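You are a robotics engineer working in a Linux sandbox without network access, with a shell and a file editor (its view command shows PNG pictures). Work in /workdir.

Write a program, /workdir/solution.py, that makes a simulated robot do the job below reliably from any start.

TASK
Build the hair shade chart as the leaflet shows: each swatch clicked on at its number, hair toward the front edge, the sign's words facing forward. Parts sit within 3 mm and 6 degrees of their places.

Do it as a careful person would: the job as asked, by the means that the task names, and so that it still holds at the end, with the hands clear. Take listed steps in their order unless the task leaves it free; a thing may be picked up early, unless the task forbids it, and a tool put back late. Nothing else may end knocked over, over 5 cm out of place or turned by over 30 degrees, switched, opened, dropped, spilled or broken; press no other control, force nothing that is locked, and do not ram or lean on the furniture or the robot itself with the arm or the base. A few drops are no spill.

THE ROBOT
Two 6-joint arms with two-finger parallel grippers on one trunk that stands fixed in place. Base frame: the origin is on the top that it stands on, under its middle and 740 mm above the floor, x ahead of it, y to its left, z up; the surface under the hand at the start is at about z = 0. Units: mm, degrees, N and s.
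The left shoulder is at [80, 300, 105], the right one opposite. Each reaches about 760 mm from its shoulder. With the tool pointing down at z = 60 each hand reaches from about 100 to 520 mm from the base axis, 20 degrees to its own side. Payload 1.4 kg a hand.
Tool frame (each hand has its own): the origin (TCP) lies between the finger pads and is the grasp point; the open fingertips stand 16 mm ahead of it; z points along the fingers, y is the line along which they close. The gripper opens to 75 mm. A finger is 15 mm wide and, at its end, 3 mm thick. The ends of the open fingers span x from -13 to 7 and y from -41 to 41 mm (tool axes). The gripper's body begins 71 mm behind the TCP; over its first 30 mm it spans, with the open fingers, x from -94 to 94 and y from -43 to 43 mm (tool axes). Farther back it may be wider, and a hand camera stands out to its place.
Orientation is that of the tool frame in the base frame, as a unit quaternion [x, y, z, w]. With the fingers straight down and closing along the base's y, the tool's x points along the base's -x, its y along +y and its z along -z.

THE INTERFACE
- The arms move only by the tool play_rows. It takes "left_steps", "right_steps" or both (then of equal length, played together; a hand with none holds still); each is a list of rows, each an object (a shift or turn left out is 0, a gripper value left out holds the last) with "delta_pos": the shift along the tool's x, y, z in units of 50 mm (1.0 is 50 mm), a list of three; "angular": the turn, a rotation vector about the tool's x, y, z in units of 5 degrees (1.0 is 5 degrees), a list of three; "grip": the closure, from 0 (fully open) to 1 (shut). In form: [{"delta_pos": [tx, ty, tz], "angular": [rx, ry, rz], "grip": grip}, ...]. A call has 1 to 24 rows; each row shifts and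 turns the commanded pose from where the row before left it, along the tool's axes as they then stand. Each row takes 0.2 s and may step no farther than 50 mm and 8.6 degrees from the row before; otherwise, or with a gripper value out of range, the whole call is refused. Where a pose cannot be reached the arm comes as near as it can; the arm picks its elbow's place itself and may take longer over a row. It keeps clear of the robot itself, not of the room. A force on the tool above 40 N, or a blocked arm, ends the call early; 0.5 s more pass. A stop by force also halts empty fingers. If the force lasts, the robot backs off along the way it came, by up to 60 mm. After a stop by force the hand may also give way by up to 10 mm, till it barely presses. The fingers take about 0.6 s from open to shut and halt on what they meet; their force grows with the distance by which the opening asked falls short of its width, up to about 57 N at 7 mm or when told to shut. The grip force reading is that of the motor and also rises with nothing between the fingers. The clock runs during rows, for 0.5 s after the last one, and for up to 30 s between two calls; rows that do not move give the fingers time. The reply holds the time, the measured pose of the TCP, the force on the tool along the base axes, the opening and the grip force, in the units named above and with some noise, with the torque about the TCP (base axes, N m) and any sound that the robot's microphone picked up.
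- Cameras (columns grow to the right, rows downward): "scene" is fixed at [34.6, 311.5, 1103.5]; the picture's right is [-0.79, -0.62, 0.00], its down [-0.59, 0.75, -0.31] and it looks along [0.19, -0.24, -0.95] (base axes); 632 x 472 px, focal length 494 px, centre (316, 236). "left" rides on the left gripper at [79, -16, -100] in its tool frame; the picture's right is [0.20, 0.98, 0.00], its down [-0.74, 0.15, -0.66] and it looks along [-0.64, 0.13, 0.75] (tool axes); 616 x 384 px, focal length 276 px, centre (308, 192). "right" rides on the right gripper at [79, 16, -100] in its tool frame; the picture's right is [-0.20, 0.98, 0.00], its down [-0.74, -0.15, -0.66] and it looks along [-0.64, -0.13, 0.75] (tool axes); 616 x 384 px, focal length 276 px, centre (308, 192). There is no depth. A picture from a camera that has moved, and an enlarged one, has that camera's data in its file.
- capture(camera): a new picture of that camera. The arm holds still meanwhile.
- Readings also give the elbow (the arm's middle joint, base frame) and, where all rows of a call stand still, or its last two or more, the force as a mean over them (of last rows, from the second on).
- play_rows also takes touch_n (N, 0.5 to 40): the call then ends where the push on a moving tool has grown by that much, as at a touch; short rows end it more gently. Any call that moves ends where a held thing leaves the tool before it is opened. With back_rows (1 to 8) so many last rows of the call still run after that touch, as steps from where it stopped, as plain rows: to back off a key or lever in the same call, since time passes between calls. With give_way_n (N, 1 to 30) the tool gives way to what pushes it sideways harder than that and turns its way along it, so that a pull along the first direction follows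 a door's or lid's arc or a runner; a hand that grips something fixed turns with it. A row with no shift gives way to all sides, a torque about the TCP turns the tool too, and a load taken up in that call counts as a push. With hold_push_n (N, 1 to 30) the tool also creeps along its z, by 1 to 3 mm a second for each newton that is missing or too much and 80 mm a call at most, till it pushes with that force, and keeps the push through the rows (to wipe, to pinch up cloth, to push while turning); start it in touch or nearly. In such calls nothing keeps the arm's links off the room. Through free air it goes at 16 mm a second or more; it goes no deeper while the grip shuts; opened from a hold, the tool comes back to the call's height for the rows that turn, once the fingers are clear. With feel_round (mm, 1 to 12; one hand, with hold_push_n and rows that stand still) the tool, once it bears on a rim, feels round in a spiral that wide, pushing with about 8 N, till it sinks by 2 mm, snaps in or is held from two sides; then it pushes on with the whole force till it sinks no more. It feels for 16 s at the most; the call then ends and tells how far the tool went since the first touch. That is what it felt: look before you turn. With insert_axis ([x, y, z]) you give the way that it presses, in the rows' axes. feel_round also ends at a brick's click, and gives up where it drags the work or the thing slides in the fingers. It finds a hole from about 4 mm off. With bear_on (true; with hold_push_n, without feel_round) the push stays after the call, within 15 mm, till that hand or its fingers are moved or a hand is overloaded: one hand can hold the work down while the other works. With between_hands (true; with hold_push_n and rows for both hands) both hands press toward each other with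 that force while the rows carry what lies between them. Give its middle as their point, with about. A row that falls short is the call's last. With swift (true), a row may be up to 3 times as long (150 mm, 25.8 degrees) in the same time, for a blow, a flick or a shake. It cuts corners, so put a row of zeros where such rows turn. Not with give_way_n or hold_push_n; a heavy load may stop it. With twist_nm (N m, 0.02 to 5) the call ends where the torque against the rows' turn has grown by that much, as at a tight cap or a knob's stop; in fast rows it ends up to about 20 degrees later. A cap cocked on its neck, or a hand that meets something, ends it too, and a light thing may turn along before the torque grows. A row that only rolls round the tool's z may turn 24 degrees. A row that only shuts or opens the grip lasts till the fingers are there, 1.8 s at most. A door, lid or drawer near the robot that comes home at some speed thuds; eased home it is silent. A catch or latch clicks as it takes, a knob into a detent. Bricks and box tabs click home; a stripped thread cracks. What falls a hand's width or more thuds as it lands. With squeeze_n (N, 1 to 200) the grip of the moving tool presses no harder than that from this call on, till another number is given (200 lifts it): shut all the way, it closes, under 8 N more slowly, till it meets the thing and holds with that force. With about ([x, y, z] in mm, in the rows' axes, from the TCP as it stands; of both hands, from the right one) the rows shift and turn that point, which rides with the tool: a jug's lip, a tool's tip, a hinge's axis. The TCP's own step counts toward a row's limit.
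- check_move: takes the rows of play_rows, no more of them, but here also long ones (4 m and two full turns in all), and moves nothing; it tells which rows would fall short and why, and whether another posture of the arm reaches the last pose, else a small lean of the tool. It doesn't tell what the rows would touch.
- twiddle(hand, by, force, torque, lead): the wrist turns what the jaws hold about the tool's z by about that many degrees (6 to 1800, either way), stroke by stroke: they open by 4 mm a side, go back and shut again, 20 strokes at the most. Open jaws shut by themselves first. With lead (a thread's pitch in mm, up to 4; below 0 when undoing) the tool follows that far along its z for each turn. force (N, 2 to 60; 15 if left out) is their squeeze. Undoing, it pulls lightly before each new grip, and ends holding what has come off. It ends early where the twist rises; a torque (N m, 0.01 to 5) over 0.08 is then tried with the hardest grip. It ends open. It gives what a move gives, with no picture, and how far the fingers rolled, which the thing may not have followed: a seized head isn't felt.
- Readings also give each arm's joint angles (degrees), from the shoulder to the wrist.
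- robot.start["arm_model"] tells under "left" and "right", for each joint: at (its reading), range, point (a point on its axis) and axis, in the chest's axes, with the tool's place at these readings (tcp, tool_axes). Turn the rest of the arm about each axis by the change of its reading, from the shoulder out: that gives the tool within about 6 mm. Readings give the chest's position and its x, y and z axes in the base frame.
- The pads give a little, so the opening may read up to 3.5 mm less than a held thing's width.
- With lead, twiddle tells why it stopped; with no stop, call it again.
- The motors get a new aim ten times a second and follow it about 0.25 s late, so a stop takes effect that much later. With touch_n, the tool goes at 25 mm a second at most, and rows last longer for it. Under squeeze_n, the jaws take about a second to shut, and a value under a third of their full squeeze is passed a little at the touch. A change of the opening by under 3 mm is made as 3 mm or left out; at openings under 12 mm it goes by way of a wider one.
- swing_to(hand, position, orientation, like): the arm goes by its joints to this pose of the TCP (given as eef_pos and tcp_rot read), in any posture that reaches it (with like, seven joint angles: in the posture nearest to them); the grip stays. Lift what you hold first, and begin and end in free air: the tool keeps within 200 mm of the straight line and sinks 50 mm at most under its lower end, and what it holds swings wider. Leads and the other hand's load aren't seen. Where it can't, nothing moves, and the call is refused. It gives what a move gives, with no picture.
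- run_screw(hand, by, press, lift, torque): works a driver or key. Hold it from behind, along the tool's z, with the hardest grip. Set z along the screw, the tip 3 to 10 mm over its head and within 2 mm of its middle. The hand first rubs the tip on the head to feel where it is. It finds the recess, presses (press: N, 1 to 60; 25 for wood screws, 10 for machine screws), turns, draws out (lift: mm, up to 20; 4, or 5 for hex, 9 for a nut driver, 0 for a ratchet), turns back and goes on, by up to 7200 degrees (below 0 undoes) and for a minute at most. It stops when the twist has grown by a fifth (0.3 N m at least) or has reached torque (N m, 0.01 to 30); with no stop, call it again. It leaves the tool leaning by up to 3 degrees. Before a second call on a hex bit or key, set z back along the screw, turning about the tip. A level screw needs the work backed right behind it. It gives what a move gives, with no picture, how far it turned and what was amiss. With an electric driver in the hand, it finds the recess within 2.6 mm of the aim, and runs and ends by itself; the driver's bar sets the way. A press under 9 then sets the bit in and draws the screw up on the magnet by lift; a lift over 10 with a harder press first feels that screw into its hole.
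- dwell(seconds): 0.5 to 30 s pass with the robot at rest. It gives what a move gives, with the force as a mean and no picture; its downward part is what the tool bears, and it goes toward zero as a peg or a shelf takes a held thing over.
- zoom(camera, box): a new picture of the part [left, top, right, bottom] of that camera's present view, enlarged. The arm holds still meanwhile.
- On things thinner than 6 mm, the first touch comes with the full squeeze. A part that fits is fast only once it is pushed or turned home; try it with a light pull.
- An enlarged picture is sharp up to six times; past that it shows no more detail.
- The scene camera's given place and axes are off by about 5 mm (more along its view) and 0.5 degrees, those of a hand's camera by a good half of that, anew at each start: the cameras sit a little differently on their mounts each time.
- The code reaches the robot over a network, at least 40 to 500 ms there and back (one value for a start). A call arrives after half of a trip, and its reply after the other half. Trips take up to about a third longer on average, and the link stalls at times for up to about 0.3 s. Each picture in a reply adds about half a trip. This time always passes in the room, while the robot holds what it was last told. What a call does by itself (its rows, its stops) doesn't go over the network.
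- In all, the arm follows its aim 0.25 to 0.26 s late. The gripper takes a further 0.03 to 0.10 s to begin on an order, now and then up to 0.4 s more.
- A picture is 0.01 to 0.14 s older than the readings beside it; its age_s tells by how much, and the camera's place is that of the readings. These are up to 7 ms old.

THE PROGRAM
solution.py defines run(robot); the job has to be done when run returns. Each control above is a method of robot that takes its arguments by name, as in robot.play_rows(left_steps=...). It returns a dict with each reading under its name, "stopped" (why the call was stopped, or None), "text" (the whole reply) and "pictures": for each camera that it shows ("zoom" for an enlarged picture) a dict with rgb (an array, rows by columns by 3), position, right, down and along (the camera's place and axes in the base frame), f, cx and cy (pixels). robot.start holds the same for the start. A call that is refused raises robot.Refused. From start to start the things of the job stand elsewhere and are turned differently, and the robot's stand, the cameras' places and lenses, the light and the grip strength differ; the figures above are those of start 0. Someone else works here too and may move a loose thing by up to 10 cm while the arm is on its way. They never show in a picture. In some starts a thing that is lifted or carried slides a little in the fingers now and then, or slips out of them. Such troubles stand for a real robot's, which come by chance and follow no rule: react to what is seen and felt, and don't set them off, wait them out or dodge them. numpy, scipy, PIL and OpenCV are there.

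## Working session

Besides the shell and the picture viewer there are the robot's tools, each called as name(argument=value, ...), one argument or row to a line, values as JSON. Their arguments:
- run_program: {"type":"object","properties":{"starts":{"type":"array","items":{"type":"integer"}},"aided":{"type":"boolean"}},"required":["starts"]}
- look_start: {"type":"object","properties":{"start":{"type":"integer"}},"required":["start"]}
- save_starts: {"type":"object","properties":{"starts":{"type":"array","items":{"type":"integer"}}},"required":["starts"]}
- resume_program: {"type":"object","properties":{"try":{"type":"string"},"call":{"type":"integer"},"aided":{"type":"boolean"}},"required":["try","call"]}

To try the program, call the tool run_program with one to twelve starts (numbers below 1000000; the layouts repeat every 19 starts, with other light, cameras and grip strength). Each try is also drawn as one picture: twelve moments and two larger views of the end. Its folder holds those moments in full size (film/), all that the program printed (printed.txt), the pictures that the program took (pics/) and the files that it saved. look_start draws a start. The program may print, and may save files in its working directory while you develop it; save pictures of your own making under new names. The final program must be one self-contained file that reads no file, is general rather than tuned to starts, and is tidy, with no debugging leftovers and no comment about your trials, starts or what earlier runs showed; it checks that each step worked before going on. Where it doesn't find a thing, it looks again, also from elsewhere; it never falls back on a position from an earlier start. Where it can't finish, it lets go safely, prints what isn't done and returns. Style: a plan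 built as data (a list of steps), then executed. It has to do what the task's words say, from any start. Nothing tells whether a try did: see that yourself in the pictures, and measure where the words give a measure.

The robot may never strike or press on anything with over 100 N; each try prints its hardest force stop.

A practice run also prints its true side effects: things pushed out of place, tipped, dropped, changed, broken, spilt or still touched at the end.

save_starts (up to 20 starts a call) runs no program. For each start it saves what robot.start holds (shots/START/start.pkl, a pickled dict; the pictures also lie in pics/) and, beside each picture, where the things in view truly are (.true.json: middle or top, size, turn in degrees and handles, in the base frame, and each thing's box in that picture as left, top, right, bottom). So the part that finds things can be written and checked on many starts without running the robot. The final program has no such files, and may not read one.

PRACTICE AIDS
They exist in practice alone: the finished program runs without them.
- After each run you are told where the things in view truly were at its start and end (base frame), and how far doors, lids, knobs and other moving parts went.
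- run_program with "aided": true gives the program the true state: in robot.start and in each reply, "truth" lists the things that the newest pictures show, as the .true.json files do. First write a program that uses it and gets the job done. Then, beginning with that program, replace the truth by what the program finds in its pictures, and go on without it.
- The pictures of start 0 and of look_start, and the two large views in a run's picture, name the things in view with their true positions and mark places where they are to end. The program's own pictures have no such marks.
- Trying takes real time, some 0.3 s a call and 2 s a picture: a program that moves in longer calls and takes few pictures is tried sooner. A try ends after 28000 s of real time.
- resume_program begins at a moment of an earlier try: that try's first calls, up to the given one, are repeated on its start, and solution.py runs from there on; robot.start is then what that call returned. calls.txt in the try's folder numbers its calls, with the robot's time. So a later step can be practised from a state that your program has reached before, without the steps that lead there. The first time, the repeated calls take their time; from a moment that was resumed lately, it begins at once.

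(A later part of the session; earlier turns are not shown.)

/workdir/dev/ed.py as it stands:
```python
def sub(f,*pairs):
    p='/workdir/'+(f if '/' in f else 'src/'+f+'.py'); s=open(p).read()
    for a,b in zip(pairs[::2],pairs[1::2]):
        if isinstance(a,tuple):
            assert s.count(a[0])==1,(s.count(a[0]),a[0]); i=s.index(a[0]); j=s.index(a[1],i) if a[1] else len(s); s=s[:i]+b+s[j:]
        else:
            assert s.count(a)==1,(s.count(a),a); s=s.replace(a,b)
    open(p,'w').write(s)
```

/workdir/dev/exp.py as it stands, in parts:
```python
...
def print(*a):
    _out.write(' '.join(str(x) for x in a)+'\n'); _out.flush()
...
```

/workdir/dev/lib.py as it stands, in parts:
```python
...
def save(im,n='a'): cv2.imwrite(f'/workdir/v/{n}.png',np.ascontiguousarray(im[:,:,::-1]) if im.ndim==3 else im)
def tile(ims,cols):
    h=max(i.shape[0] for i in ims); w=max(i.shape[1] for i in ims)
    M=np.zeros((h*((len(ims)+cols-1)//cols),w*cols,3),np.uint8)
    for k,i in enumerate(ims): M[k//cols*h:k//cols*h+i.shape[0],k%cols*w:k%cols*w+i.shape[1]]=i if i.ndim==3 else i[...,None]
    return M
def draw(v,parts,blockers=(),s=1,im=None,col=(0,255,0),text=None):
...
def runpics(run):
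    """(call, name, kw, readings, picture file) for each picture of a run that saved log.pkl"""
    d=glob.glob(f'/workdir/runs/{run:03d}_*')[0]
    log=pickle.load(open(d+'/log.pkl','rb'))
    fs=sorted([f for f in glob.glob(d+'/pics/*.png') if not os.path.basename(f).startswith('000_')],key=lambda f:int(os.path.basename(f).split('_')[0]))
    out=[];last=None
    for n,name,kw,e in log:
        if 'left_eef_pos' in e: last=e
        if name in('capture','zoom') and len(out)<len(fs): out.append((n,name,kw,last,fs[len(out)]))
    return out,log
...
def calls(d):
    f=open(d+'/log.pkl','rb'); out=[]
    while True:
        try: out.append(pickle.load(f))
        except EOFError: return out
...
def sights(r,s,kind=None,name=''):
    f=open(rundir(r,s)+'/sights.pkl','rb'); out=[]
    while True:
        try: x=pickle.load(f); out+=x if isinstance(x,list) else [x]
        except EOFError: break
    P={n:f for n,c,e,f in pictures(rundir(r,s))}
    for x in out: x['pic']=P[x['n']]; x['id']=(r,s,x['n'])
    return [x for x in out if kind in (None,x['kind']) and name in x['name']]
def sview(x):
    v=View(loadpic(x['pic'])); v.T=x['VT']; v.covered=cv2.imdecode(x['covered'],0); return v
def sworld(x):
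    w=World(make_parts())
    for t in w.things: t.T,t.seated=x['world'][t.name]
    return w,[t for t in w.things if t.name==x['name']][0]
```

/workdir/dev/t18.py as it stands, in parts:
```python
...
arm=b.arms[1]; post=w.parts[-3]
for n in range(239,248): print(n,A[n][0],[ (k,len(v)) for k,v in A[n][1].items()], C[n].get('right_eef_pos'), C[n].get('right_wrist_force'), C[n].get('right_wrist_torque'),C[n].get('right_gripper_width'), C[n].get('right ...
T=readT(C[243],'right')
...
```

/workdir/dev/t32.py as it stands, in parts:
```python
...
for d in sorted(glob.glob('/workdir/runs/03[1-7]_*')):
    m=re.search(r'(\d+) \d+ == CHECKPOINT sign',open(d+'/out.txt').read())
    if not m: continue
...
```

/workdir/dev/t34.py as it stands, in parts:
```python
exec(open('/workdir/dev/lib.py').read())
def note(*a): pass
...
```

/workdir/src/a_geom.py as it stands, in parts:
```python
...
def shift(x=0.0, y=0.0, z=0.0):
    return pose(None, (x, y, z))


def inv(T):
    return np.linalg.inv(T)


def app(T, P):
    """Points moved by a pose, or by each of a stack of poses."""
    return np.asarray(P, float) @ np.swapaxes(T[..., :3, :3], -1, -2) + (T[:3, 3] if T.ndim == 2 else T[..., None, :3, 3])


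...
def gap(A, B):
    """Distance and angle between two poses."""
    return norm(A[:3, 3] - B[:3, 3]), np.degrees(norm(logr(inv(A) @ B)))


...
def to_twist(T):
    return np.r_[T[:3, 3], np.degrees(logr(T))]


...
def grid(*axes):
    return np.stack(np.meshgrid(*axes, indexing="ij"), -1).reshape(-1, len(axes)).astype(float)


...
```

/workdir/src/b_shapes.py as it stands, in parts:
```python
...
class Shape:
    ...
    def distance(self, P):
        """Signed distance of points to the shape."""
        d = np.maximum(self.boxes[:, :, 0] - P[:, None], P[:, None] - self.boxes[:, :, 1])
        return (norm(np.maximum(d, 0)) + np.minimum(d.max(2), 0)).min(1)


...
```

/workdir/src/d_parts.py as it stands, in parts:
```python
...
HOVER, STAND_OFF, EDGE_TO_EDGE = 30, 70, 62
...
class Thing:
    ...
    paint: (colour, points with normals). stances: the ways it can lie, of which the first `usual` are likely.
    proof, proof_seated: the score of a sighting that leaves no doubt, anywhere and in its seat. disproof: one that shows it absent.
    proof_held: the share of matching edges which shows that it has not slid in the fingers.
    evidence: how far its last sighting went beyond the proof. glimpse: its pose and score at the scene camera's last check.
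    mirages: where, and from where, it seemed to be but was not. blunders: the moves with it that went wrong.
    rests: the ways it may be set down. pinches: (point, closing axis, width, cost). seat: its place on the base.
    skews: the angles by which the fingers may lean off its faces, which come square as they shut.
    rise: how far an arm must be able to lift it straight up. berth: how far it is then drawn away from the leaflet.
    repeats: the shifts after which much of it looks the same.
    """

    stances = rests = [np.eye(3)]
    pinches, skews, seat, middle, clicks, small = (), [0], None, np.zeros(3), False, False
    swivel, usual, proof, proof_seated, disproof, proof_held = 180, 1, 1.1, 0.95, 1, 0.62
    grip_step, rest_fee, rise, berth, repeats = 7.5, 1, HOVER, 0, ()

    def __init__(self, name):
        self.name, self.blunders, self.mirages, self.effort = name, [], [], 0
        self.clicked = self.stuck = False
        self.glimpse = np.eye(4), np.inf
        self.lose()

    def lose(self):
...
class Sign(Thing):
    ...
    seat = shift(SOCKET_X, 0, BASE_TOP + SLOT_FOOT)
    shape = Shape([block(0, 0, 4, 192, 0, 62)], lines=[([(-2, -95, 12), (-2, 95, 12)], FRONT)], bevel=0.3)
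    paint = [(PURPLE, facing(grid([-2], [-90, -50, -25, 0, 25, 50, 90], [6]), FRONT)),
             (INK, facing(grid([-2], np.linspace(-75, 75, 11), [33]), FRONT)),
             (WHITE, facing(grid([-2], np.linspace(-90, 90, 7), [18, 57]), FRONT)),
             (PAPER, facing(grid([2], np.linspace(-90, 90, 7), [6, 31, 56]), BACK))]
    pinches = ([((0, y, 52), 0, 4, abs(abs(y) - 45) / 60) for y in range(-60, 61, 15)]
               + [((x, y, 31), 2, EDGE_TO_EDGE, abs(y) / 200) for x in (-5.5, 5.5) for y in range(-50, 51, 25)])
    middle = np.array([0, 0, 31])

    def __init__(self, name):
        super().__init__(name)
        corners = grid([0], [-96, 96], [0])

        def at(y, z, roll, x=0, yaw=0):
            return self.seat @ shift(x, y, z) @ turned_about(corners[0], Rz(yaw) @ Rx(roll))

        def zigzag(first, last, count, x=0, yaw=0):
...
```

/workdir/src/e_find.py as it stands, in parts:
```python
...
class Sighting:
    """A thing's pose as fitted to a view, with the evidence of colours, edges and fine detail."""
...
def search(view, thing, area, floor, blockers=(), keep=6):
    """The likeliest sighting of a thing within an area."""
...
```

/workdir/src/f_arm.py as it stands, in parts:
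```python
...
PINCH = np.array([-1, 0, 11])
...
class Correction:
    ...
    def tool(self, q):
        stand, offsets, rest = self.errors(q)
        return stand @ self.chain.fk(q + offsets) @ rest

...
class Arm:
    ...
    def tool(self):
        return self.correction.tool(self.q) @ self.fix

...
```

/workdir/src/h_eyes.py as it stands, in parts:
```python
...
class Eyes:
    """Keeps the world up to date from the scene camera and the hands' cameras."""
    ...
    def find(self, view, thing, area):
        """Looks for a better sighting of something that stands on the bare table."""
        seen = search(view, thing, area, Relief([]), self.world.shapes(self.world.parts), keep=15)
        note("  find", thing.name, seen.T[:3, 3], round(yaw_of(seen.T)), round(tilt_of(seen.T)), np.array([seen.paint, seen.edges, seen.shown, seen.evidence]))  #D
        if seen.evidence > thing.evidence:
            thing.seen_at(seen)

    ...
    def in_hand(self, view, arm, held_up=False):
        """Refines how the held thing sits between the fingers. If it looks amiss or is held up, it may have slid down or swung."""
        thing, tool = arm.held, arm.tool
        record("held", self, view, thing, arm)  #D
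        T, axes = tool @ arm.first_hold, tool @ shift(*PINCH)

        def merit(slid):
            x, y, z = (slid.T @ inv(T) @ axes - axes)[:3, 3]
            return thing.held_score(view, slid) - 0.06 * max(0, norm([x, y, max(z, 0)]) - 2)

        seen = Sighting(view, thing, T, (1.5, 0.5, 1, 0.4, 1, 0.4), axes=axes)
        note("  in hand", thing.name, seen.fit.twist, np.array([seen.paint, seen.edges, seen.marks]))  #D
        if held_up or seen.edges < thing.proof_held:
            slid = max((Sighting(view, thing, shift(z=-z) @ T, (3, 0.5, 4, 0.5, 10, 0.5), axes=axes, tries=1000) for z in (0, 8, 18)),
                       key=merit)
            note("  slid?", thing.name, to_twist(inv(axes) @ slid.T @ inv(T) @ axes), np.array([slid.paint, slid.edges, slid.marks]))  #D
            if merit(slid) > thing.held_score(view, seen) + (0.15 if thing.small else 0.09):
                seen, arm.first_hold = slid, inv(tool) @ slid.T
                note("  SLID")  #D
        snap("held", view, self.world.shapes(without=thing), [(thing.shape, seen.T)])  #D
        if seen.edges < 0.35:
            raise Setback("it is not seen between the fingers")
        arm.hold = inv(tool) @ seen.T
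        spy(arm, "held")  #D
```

View /workdir/v/a.png

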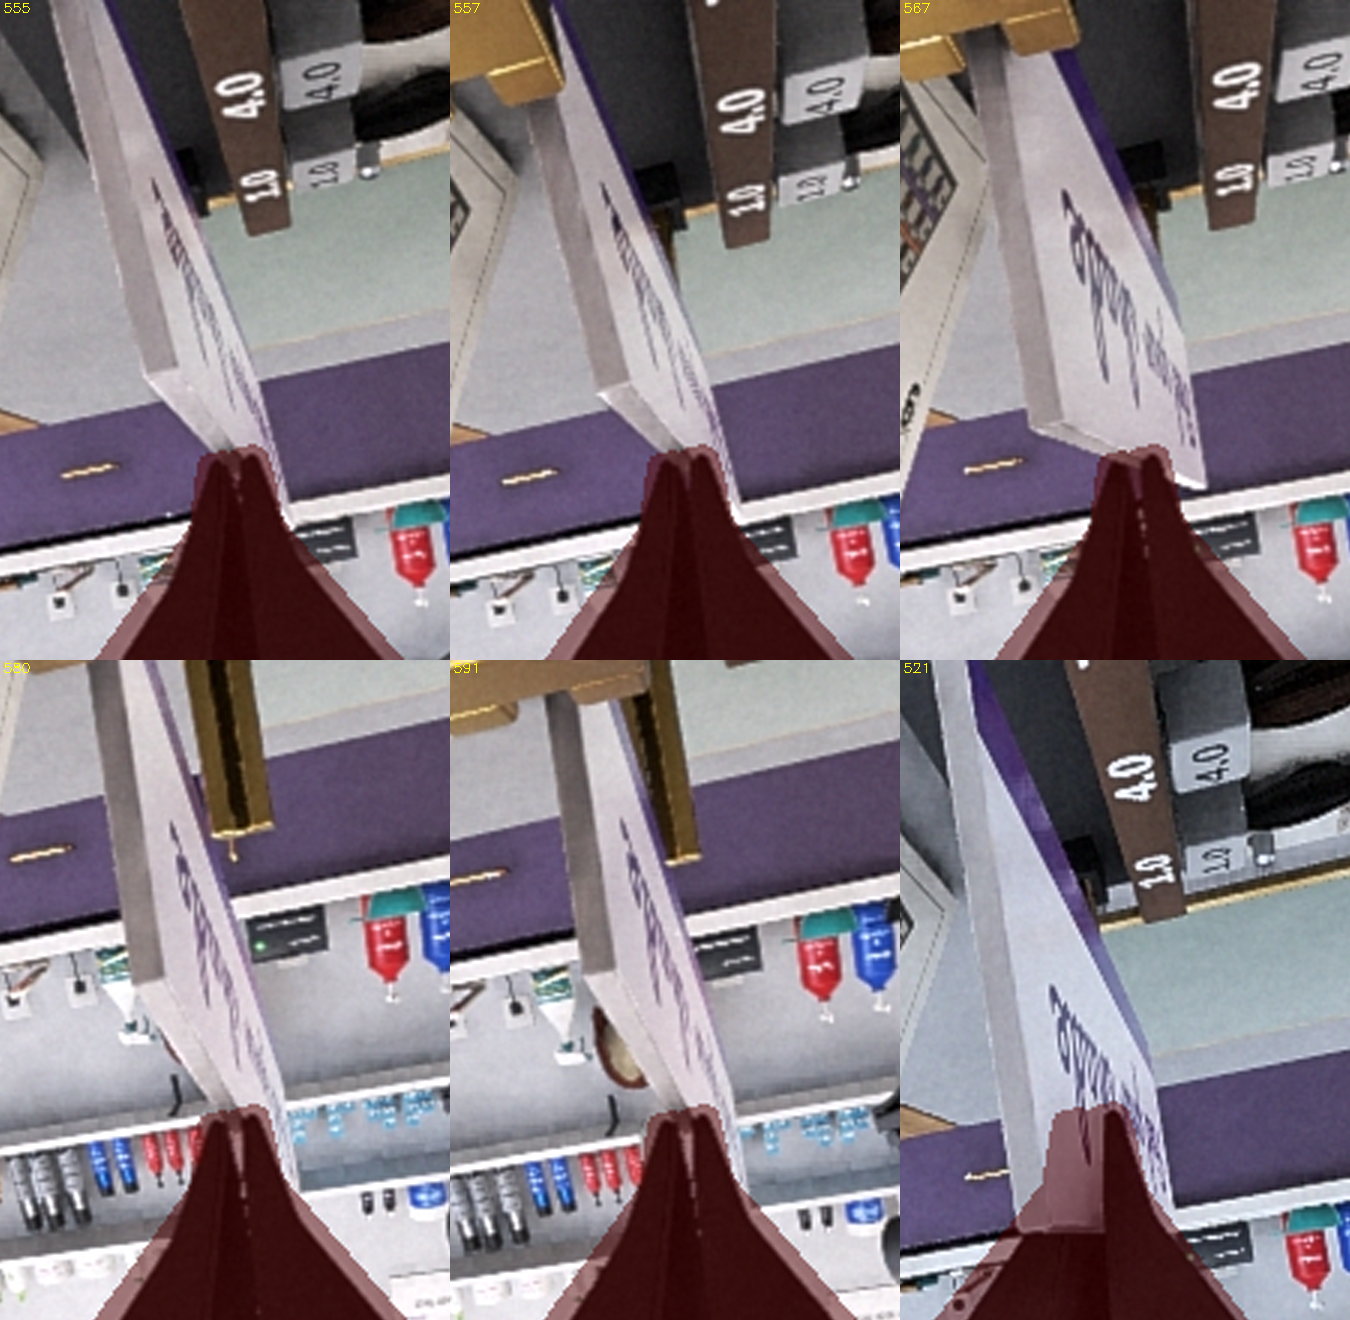

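```bash
cd /workdir && cat > dev/t37.py <<'E'
exec(open('/workdir/dev/lib.py').read())
def note(*a): pass
ims=[]
X=sights(41,770077,'held','sign')[:5]+sights(41,121059,'held','sign')[:1]
for x in X:
    v=sview(x); w,thing=sworld(x); tool=x['tool']; T=tool@(X[0] if x['id'][1]==770077 else x)['first']; axes=tool@shift(*PINCH)
    S=[Sighting(v,thing,shift(z=-z)@T,(3,1,3,2,8,2),axes=axes,tries=3000) for z in (0,5,10,13,16,20)]
    s=max(S,key=lambda s:s.score)
    print(x['n'],to_twist(inv(axes)@s.T@inv(T)@axes),np.array([s.paint,s.edges]),'holder pts',(app(inv(T)@s.T,grid([0],[-70,70],[0]))).ravel(),'tip in sign',app(inv(s.T)@tool,(1,0,16)))
    im=draw(v,[(thing.shape,s.T)],s=2)[0:440,460:770].copy(); cv2.putText(im,str(x['n']),(3,12),0,.45,(255,255,0)); ims.append(im)
save(tile(ims,6))
E
python dev/t37.py; grep -B1 "SLID" runs/0[34]*/out.txt | grep "sign" | cut -c1-160; python - <<'E'
exec(open('/workdir/dev/lib.py').read())
import re
for d in sorted(glob.glob('/workdir/runs/0[34]*_*')):
    if not os.path.exists(d+'/out.txt'): continue
    t=open(d+'/out.txt').read(); m=re.search(r'(\d+) \d+ +width ([12]\.\d)\n',t[t.find('CHECKPOINT sign'):])
    if not m or 'CHECKPOINT sign' not in t: continue
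    n0=int(m.group(1)); C={n:(kw,e) for n,name,kw,e in calls(d)}; h=list(C[n0][0])[0].split('_')[0]
    tr=re.findall(r'confirm right tray \[(.*?)\] \[(.*?)\]',t)
    print(d[14:].ljust(18),h[0],[C[n][1].get(h+'_gripper_width') for n in (n0,n0+1,n0+2)],np.round(np.subtract(C[n0+1][1][h+'_eef_pos'],C[n0][1][h+'_eef_pos'])),tr[-1] if tr else '')
E
```

```text
555 [10.81 -1.54 13.38  3.95 -1.4  -5.22] [0.33 0.79] holder pts [  7.8  -66.85 -17.36   5.42  73.09 -14.06] tip in sign [ -0.15 -44.14  63.97]
557 [17.12 -2.64 11.46  3.82  5.5  -2.87] [0.4  0.59] holder pts [  6.46 -78.84 -17.39   8.66  60.5  -30.74] tip in sign [ -1.41 -40.16  67.67]
567 [15.21 -0.63 10.61 -2.28  7.05 -1.67] [0.45 0.8 ] holder pts [  1.63 -79.37 -14.78  -5.23  59.4  -31.92] tip in sign [ -0.51 -41.03  65.59]
580 [14.49 -0.38  9.31 -0.15 -7.65 -1.05] [0.33 0.65] holder pts [  1.3  -66.54 -19.73  -0.88  72.2   -1.11] tip in sign [ -0.16 -37.43  62.73]
591 [13.99 -0.46  9.77 -0.01 -9.06 -0.9 ] [0.32 0.66] holder pts [  1.28 -64.51 -20.13  -0.39  73.74   1.91] tip in sign [ -0.27 -37.84  62.63]
521 [ 0.21 -0.65  1.28 -0.25  6.85  0.29] [0.4  0.86] holder pts [  0.28 -75.31   2.27   0.36  63.69 -14.42] tip in sign [ -0.62 -43.26  47.99]
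runs/041_start121059/out.txt-521 1119   slid? sign [ 0.4 -0.62 1.78 -0.13 6.73 0.14] [0.4 0.85 0. ]
runs/041_start770077/out.txt-567 1228   slid? sign [ 9.76 0.84 7.55 -0.3 17.52 0.52] [0.45 0.57 0. ]
031_start137       r [2.8, 2.5, 2.5] [-81.   1.  29.] ('-0.11 0.33 -0. 0. 0. 0.03', '0.59 0.8 0. ')
031_start142       r [2.7, 2.7, 2.7] [-80.   1.  30.] ('-0.13 -0.06 0. -0. 0. -0.01', '0.75 0.83 0. ')
031_start143       r [2.7, 2.7, 2.7] [-79.  -2.  30.] ('-0.15 0.27 -0. 0. 0. -0.04', '0.52 0.82 0. ')
031_start150       r [2.7, 2.7, 2.7] [-80.  -1.  28.] (' 0.18 0.21 -0. 0. 0. 0.01', '0.63 0.84 0. ')
031_start151       r [2.9, 2.9, 2.9] [-80.  -0.  28.] ('-0.18 0.37 -0. 0. 0. 0.02', '0.71 0.81 0. ')
031_start440044    r [2.8, 2.8, 2.8] [-80.   0.  28.] (' 0.34 0.95 -0. -0. 0. 0.1 ', '0.65 0.59 0. ')
032_start153       r [2.7, 2.7, 2.7] [-82.   1.  26.] ('-0.02 0.2 -0. 0. 0. -0. ', '0.72 0.83 0. ')
032_start154       r [2.8, 2.4, 2.4] [-81.   0.  28.] (' 0.06 0.11 -0. 0. 0. 0.01', '0.66 0.8 0. ')
032_start157       r [2.8, 2.8, 2.8] [-80.   1.  27.] (' 0.19 0.2 0. -0. -0. -0.01', '0.72 0.82 0. ')
032_start159       r [2.7, 2.7, 2.7] [-81.   1.  27.] ('-0.11 0.16 -0. 0. 0. 0.02', '0.66 0.78 0. ')
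032_start160       r [2.7, 2.7, 2.7] [-81.   1.  29.] ('-0.19 0.25 -0. 0. 0. -0.02', '0.65 0.77 0. ')
032_start166       r [2.8, 2.5, 2.5] [-81.  -0.  28.] (' 0.04 0.24 -0. 0. 0. -0.02', '0.63 0.84 0. ')
033_start319963    r [2.6, 2.6, 2.6] [-80.   2.  29.] (' 0.07 0.19 0. -0. 0. -0.05', '0.61 0.83 0. ')
033_start448335    r [2.6, 2.6, 2.6] [-80.  -2.  28.] (' 0.14 0.94 -0. -0. 0. 0.08', '0.61 0.68 0. ')
033_start777518    r [2.8, 2.8, 2.8] [-81.  -0.  28.] ('-0.19 0.18 0. -0. -0. -0.05', '0.66 0.85 0. ')
033_start861643    r [2.8, 2.8, 2.8] [-79.   2.  27.] (' 1.23 1.77 0. -0. 0. -0.31', '0.7 0.83 0. ')
033_start923204    r [2.6, 2.6, 2.6] [-81.   1.  29.] ('-0.38 0.06 -0. 0. 0. -0.04', '0.7 0.8 0. ')
034_start375417    r [2.7, 2.7, 2.7] [-80.   0.  27.] ('-0.13 0.38 0. -0. 0. -0.07', '0.68 0.82 0. ')
034_start555628    r [2.8, 2.8, 2.8] [-80.   1.  28.] ('-0.14 0.34 -0. 0. 0. 0.09', '0.64 0.82 0. ')
034_start615200    r [2.8, 2.6, 2.6] [-80.  -0.  28.] (' 0.28 -0.04 -0. -0. 0. 0.01', '0.68 0.86 0. ')
034_start885291    r [2.6, 2.6, 2.6] [-79.   0.  28.] (' 0.04 0.11 -0. -0. 0. 0.07', '0.61 0.81 0. ')
034_start925553    r [2.7, 0.0, 0.0] [-15.   2.  27.] ('-0.98 6.47 -0. -0. -0. 0.4 ', '0.23 0.32 0. ')
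034_start926039    r [2.8, 2.8, 2.8] [-79.  -2.  29.] (' 0.04 0.04 -0. -0. 0. -0.01', '0.69 0.84 0. ')
035_start241451    r [2.7, 2.5, 2.5] [-81.  -2.  26.] (' 0.13 0.03 0. -0. 0. 0.04', '0.7 0.83 0. ')
035_start30016     r [2.7, 2.7, 2.7] [-80.   0.  27.] ('-0.17 0.1 0. -0. 0. -0.03', '0.7 0.84 0. ')
035_start383411    r [2.6, 2.6, 2.6] [-82.  -2.  28.] (' 2.62 0.54 -0. 0. 0. 0.32', '0.59 0.85 0. ')
035_start408954    r [2.9, 0.0, 0.0] [-13.   1.  30.] ('-0.01 0.32 -0. 0. 0. 0.12', '0.56 0.74 0. ')
035_start943297    r [2.8, 0.0, 0.0] [-34.  -0.  29.] (' 1.68 0.11 -0. 0. 0. 0.23', '0.71 0.81 0. ')
035_start995931    r [2.8, 2.8, 2.8] [-80.  -1.  29.] ('-0.09 0.23 -0. -0. 0. 0.07', '0.67 0.79 0. ')
036_start116857    r [2.7, 2.7, 2.7] [-82.  -4.  27.] (' 0.08 0.27 0. -0. 0. 0.02', '0.69 0.88 0. ')
036_start19503     r [2.7, 2.7, 2.7] [-81.   0.  28.] ('-0.55 0.41 0. -0. 0. -0.14', '0.6 0.82 0. ')
036_start373220    r [2.6, 2.6, 2.6] [-80.   0.  28.] ('-0.01 -0.14 0. -0. 0. 0.02', '0.62 0.8 0. ')
036_start428279    r [2.7, 2.7, 2.7] [-81.   1.  28.] (' 0.05 0.04 0. -0. -0. 0.01', '0.62 0.81 0. ')
036_start44956     r [2.6, 2.6, 2.6] [-82.   1.  27.] (' 1.24 0.34 -0. 0. 0. 0.25', '0.59 0.83 0. ')
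036_start91676     r [2.6, 2.6, 2.6] [-80.  -2.  27.] (' 0.43 0.12 -0. 0. 0. 0.22', '0.72 0.84 0. ')
037_start238730    r [2.7, 2.7, 2.7] [-79.   1.  27.] ('-0.17 -0.06 0. -0. 0. 0.03', '0.67 0.82 0. ')
037_start327367    r [2.7, 2.7, 2.7] [-81.  -0.  30.] (' 0.08 0. -0. -0. 0. 0.02', '0.69 0.85 0. ')
037_start354469    r [2.8, 2.8, 2.8] [-81.   0.  27.] (' 1.57 -0.01 0. -0. 0. 0.2 ', '0.69 0.83 0. ')
037_start644739    r [2.6, 2.6, 2.6] [-81.   3.  28.] (' 0.24 0.26 -0. 0. 0. -0. ', '0.67 0.83 0. ')
037_start799723    r [2.6, 2.6, 2.6] [-81.  -0.  28.] (' 0.51 -0.07 0. -0. 0. 0.09', '0.59 0.82 0. ')
037_start928536    r [2.8, 2.8, 2.5] [-81.   1.  28.] (' 0.11 0.38 -0. 0. 0. 0.13', '0.68 0.84 0. ')
040_start107500    r [2.7, 2.7, 2.7] [-80.   1.  27.] (' 3.4 0.12 0. -0. -0. 0.18', '0.28 0.71 0. ')
040_start450861    r [2.8, 2.8, 2.8] [-81.  -4.  26.] ('-0.08 0.36 -0. 0. 0. 0.04', '0.48 0.74 0. ')
040_start458841    r [2.7, 2.7, 2.7] [-79.  -1.  28.] ('-1.19 0.38 -0. 0. 0. -0.1 ', '0.56 0.83 0. ')
040_start513238    r [2.6, 2.6, 2.6] [-81.  -0.  28.] ('-0.34 0.47 -0. 0. -0. -0.01', '0.21 0.65 0. ')
040_start70448     r [2.8, 2.8, 2.8] [-78.  -2.  26.] (' 0.03 0.94 -0. -0. 0. -0.05', '0.65 0.54 0. ')
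040_start760482    r [2.8, 2.8, 2.8] [-82.   1.  28.] (' 0.54 0.08 0. -0. 0. 0.12', '0.69 0.84 0. ')
041_start121059    r [2.9, 2.9, 2.6] [-80.  -1.  28.] ('-0. 0.12 0. -0. 0. 0.04', '0.71 0.82 0. ')
041_start263354    r [2.8, 2.8, 2.8] [-81.  -1.  26.] ('-0.12 0.32 -0. 0. 0. 0.01', '0.63 0.8 0. ')
041_start513238    r [2.9, 2.9, 2.9] [-81.  -1.  29.] ('-0.37 0.38 -0. 0. -0. -0. ', '0.21 0.65 0. ')
041_start638572    r [2.7, 2.7, 2.7] [-81.   1.  28.] (' 0.1 0.07 0. -0. 0. 0.05', '0.69 0.81 0. ')
041_start732762    r [2.8, 2.8, 2.8] [-80.  -1.  29.] (' 0.05 0.22 0. -0. -0. 0.04', '0.67 0.85 0. ')
041_start770077    r [2.6, 1.9, 1.9] [-68.  -4.  30.] ('-0.39 0.02 0. -0. -0. -0.09', '0.71 0.86 0. ')
```

View /workdir/v/a.png

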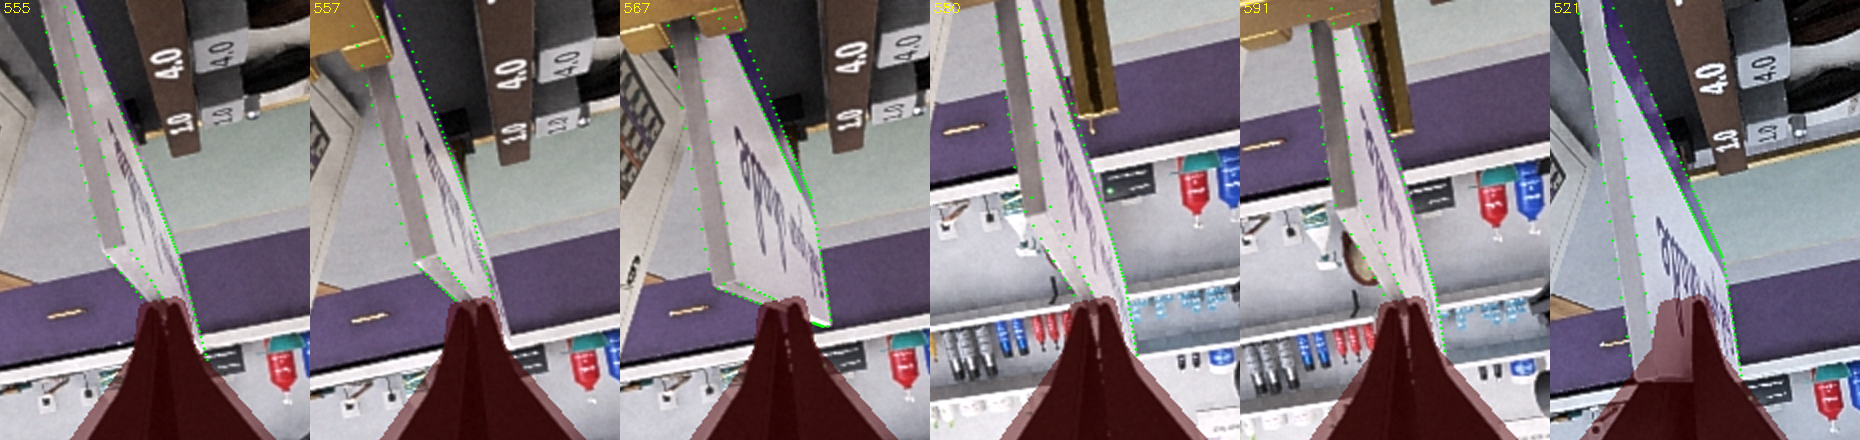

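```bash
cd /workdir && grep "right tray\|SETBACK" runs/034_start925553/out.txt | cut -c1-150; cat > dev/t38.py <<'E'
exec(open('/workdir/dev/lib.py').read())
import multiprocessing as mp
LOG=[]
def note(*a): LOG.append(a)
def spy(*a): pass
class A: pass
def one(rs):
    r,s=rs; out=[]
    try: X=sights(r,s,'held','sign')
    except Exception as e: return []
    arm=None; last=None
    for x in X:
        v=sview(x); w,thing=sworld(x)
        if arm is None or (x['n']-last>16 or gap(x['first'],arm.orig)[1]>25): arm=A(); arm.first_hold=arm.orig=x['first']
        last=x['n']; arm.held=thing; arm.tool=x['tool']; LOG.clear(); t=time.process_time()
        try: Eyes(None,[],w).in_hand(v,arm,FORCE); res=''
        except Setback: res='SETBACK'
        slid=any('SLID' in l[0] for l in LOG)
        if slid or res or (len(LOG)>1 and LOG[1][3][1]>LOG[0][3][1]+.05) or LOG[0][3][1]<.5: out.append(f"{x['id']} {LOG[0][3][1]:.2f} "+(f"{LOG[1][2]} {LOG[1][3][1]:.2f}" if len(LOG)>1 else '')+f" {'SLID' if slid else ''} {res} {time.process_time()-t:.1f}s")
    return out
FORCE=len(sys.argv)>1
R=[(int(d.split('/')[-1][:3]),int(d.split('start')[-1])) for d in sorted(glob.glob('/workdir/runs/0[34]*_*'))]
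with mp.Pool(4) as p:
    for o in p.imap(one,R):
        for l in o: print(l)
E
python dev/t38.py
```

```text
9 15   find right tray [ 354.82 -162.78 0. ] 1 0 [ 0.18 0.44 0.56 -0.32]
23 69   find right tray [ 364.73 -252.53 -0. ] 1 0 [0.55 0.74 0.86 0.34]
25 105   review right tray [ 0.04 0.04 -0. 0. 0. -0.01] [0.41 0.91 0. 0.43] [ 364.73 -252.53 -0. ]
97 261   confirm right tray [-0.98 6.69 -0. -0. -0. -0.13] [0.22 0.39 0. ]
97 261   find right tray [ 361.73 -165.37 0. ] 1 0 [ 0.24 0.43 0.33 -0.28]
113 325   confirm right tray [-0.7 1.58 -0. 0. 0. 0.43] [0.24 0.37 0. ]
113 325   find right tray [ 361.86 -163.89 0. ] 1 0 [ 0.24 0.43 0.32 -0.29]
200 556   confirm right tray [-1. 6.12 -0. -0. -0. 0.19] [0.22 0.36 0. ]
200 556   find right tray [ 363.78 -245.03 0. ] 1 0 [ 0.22 0.37 0.55 -0.36]
220 624   confirm right tray [-1.04 6.11 -0. -0. -0. 0.12] [0.22 0.36 0. ]
220 624   find right tray [ 363.78 -245.01 0. ] 1 0 [ 0.22 0.37 0.55 -0.36]
322 887   confirm right tray [-1.13 6.57 -0. -0. -0. -0.04] [0.22 0.36 0. ]
322 887   find right tray [ 356.65 -245.43 -0. ] 1 0 [ 0.19 0.4 0.58 -0.36]
341 941   confirm right tray [-1.09 6.69 -0. -0. -0. -0.02] [0.22 0.36 0. ]
341 941   find right tray [ 356.64 -245.48 -0. ] 1 0 [ 0.19 0.4 0.58 -0.36]
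416 1127   confirm right tray [-1.39 6.47 -0. -0. -0. 0.15] [0.22 0.35 0. ]
416 1127   find right tray [ 356.61 -245.4 -0. ] 1 0 [ 0.19 0.4 0.58 -0.36]
437 1183   confirm right tray [-1.31 6.49 -0. -0. -0. 0.23] [0.22 0.35 0. ]
437 1183   find right tray [ 356.6 -245.46 -0. ] 1 0 [ 0.19 0.4 0.58 -0.36]
488 1325 SETBACK stopped in row 5 (right hand): the held thing left the tool; the commanded pose is now the measured one
498 1341   confirm right tray [-1.21 6.52 -0. -0. -0. 0.28] [0.22 0.35 0. ]
498 1341   find right tray [ 356.71 -245.13 0. ] 1 0 [ 0.19 0.4 0.58 -0.36]
507 1372   review right tray [-0.08 -0. -0. 0. -0. 0.03] [0.52 0.87 0. 0.68] [ 364.77 -252.49 -0. ]
544 1449   confirm right tray [-1.17 6.66 -0. -0. -0. 0.22] [0.22 0.34 0. ]
558 1483   confirm right tray [-1.16 6.65 -0. -0. -0. 0.21] [0.22 0.35 0. ]
566 1509 SETBACK stopped in row 5 (right hand): the held thing left the tool; the commanded pose is now the measured one
577 1527   confirm right tray [-0.82 5.87 -0. -0. -0. 0.62] [0.22 0.33 0. ]
586 1561   review right tray [ 0.12 -0.01 0. -0. 0. 0.12] [0.53 0.84 0. 0.86] [ 364.69 -252.5 -0. ]
620 1644   confirm right tray [-0.98 6.47 -0. -0. -0. 0.4 ] [0.23 0.32 0. ]
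(37, 928536, 559) 0.54 [ 1.5  -0.23 -0.61 -0.07  4.59 -0.09] 0.62   0.2s
(41, 121059, 521) 0.50 [ 0.4  -0.62  1.78 -0.13  6.73  0.14] 0.85 SLID  0.3s
(41, 770077, 555) 0.42 [11.02 -1.07  6.65  0.45 -9.71 -0.39] 0.36   0.2s
(41, 770077, 557) 0.41 [ 8.36 -0.88  7.37  0.21 -9.31  0.01] 0.40   0.2s
(41, 770077, 567) 0.28 [ 9.76  0.84  7.55 -0.3  17.52  0.52] 0.57 SLID  0.2s
(41, 770077, 580) 0.43 [  1.19   0.38   3.35   0.2  -19.31  -0.2 ] 0.45   0.2s
(41, 770077, 591) 0.34 [ 4.97  0.57  3.24  0.54 -9.5   0.94] 0.41  SETBACK 0.2s
```

```bash
cd /workdir && cat > /tmp/e.py <<'E'
exec(open('/workdir/dev/ed.py').read())
sub('h_eyes','''            slid = max((Sighting(view, thing, shift(z=-z) @ T, (3, 0.5, 4, 0.5, 10, 0.5), axes=axes, tries=1000) for z in (0, 8, 18)),
                       key=merit)
''','''            slid = max((Sighting(view, thing, shift(z=-z) @ T, (3, 0.5, 4, lean, 10, lean), axes=axes, tries=int(2000 * lean))
                        for z, lean in itertools.product((0, 8, 18), thing.wobbles)), key=merit)
''')
sub('d_parts','''    repeats: the shifts after which much of it looks the same.
''','''    repeats: the shifts after which much of it looks the same. wobbles: how far it may lean once it has slid in the fingers.
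''','''grip_step, rest_fee, rise, berth, repeats = 7.5, 1, HOVER, 0, ()''','''grip_step, rest_fee, rise, berth, repeats, wobbles = 7.5, 1, HOVER, 0, (), [0.5]''',
'''    middle = np.array([0, 0, 31])
''','''    middle, wobbles = np.array([0, 0, 31]), [0.5, 2.5]
''')
E
python /tmp/e.py; python dev/t38.py; echo; python dev/t38.py force
```

```text
(37, 928536, 559) 0.54 [ 1.46 -0.22 -0.7  -0.08  4.48 -0.11] 0.62   0.6s
(41, 121059, 521) 0.50 [ 0.37 -0.62  1.62 -0.16  6.77  0.18] 0.85 SLID  0.7s
(41, 770077, 555) 0.42 [10.82 -1.29 12.24  4.01 -1.91 -5.34] 0.79 SLID  0.5s
(41, 770077, 567) 0.26 [-0.15 -0.17  1.37 -4.08  7.26  1.15] 0.48 SLID  0.5s
(41, 770077, 580) 0.29 [-0.63 -0.1   0.83  1.44 -3.69  5.57] 0.58 SLID  0.7s
(41, 770077, 591) 0.59 [ 2.24 -0.71 -0.63 -0.3  -9.29 -3.39] 0.70 SLID  0.4s

(37, 327367, 518) 0.73 [-0.52 -0.71 -1.62 -7.36  0.38  0.63] 0.89 SLID  0.9s
(37, 644739, 517) 0.71 [-2.14 -0.21 -0.61  0.56 -3.89 -0.49] 0.77   0.5s
(37, 928536, 557) 0.73 [ 0.6  -0.34 -0.56 -0.29  3.38 -0.04] 0.79   0.6s
(37, 928536, 559) 0.54 [ 1.46 -0.22 -0.7  -0.08  4.48 -0.11] 0.62   0.5s
(41, 121059, 521) 0.50 [ 0.37 -0.62  1.62 -0.16  6.77  0.18] 0.85 SLID  0.6s
(41, 770077, 555) 0.42 [10.82 -1.29 12.24  4.01 -1.91 -5.34] 0.79 SLID  0.5s
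(41, 770077, 567) 0.26 [-0.15 -0.17  1.37 -4.08  7.26  1.15] 0.48 SLID  0.5s
(41, 770077, 580) 0.29 [-0.63 -0.1   0.83  1.44 -3.69  5.57] 0.58 SLID  0.7s
(41, 770077, 591) 0.59 [ 2.24 -0.71 -0.63 -0.3  -9.29 -3.39] 0.70 SLID  0.4s
```

```bash
cd /workdir && cp keep/src_041/d_parts.py keep/src_041/h_eyes.py src/ && cat > dev/t39.py <<'E'
exec(open('/workdir/dev/lib.py').read())
import multiprocessing as mp
LOG=[]
def note(*a): LOG.append(a)
def spy(*a): pass
class A: pass
def one(rs):
    r,s=rs; out=[]
    try: X=sights(r,s,'held')
    except Exception as e: return []
    for x in X:
        v=sview(x); w,thing=sworld(x)
        arm=A(); arm.first_hold=x['first']; arm.held=thing; arm.tool=x['tool']; LOG.clear()
        try: Eyes(None,[],w).in_hand(v,arm,True); res=''
        except Setback: res='SETBACK'
        slid=any('SLID' in l[0] for l in LOG)
        if slid or res: out.append(f"{x['id']} {x['name']} {LOG[0][3][1]:.2f} {LOG[1][2]} {LOG[1][3][1]:.2f} {res}")
    return out
R=[(int(d.split('/')[-1][:3]),int(d.split('start')[-1])) for d in sorted(glob.glob('/workdir/runs/0[34]*_*'))]
with mp.Pool(4) as p:
    for o in p.imap(one,R):
        for l in o: print(l)
E
time python dev/t39.py > /tmp/before.txt; cat > /tmp/e.py <<'E'
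exec(open('/workdir/dev/ed.py').read())
sub('h_eyes','''            slid = max((Sighting(view, thing, shift(z=-z) @ T, (3, 0.5, 4, 0.5, 10, 0.5), axes=axes, tries=1000) for z in (0, 8, 18)),
                       key=merit)
''','''            slid = max((sighted_near(shift(z=-z) @ T) for z in (0, 8, 18)), key=merit)
''','''        def merit(slid):
''','''        def sighted_near(lower):
            lean, tries = (2.5, 4000) if thing.shape.distance(app(inv(lower) @ tool, PINCH[None]))[0] > 3 else (0.5, 1000)
            return Sighting(view, thing, lower, (3, 0.5, 4, lean, 10, lean), axes=axes, tries=tries)

        def merit(slid):
''','''        """Refines how the held thing sits between the fingers. If it looks amiss or is held up, it may have slid down or swung."""
''','''        """Refines how the held thing sits between the fingers.

        If it looks amiss or is held up, it may have slid down or swung. Hanging by its very edge, it may also lean.
        """
''')
E
python /tmp/e.py; time python dev/t39.py > /tmp/after.txt; cat /tmp/before.txt; echo; cat /tmp/after.txt;  python dev/t38.py force
```

```text
Still running in the background as job /tmp/bash_jobs.1000/59061e288563 (pid 14356).
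real	5m15.839s
user	10m6.347s
sys	0m9.107s
```

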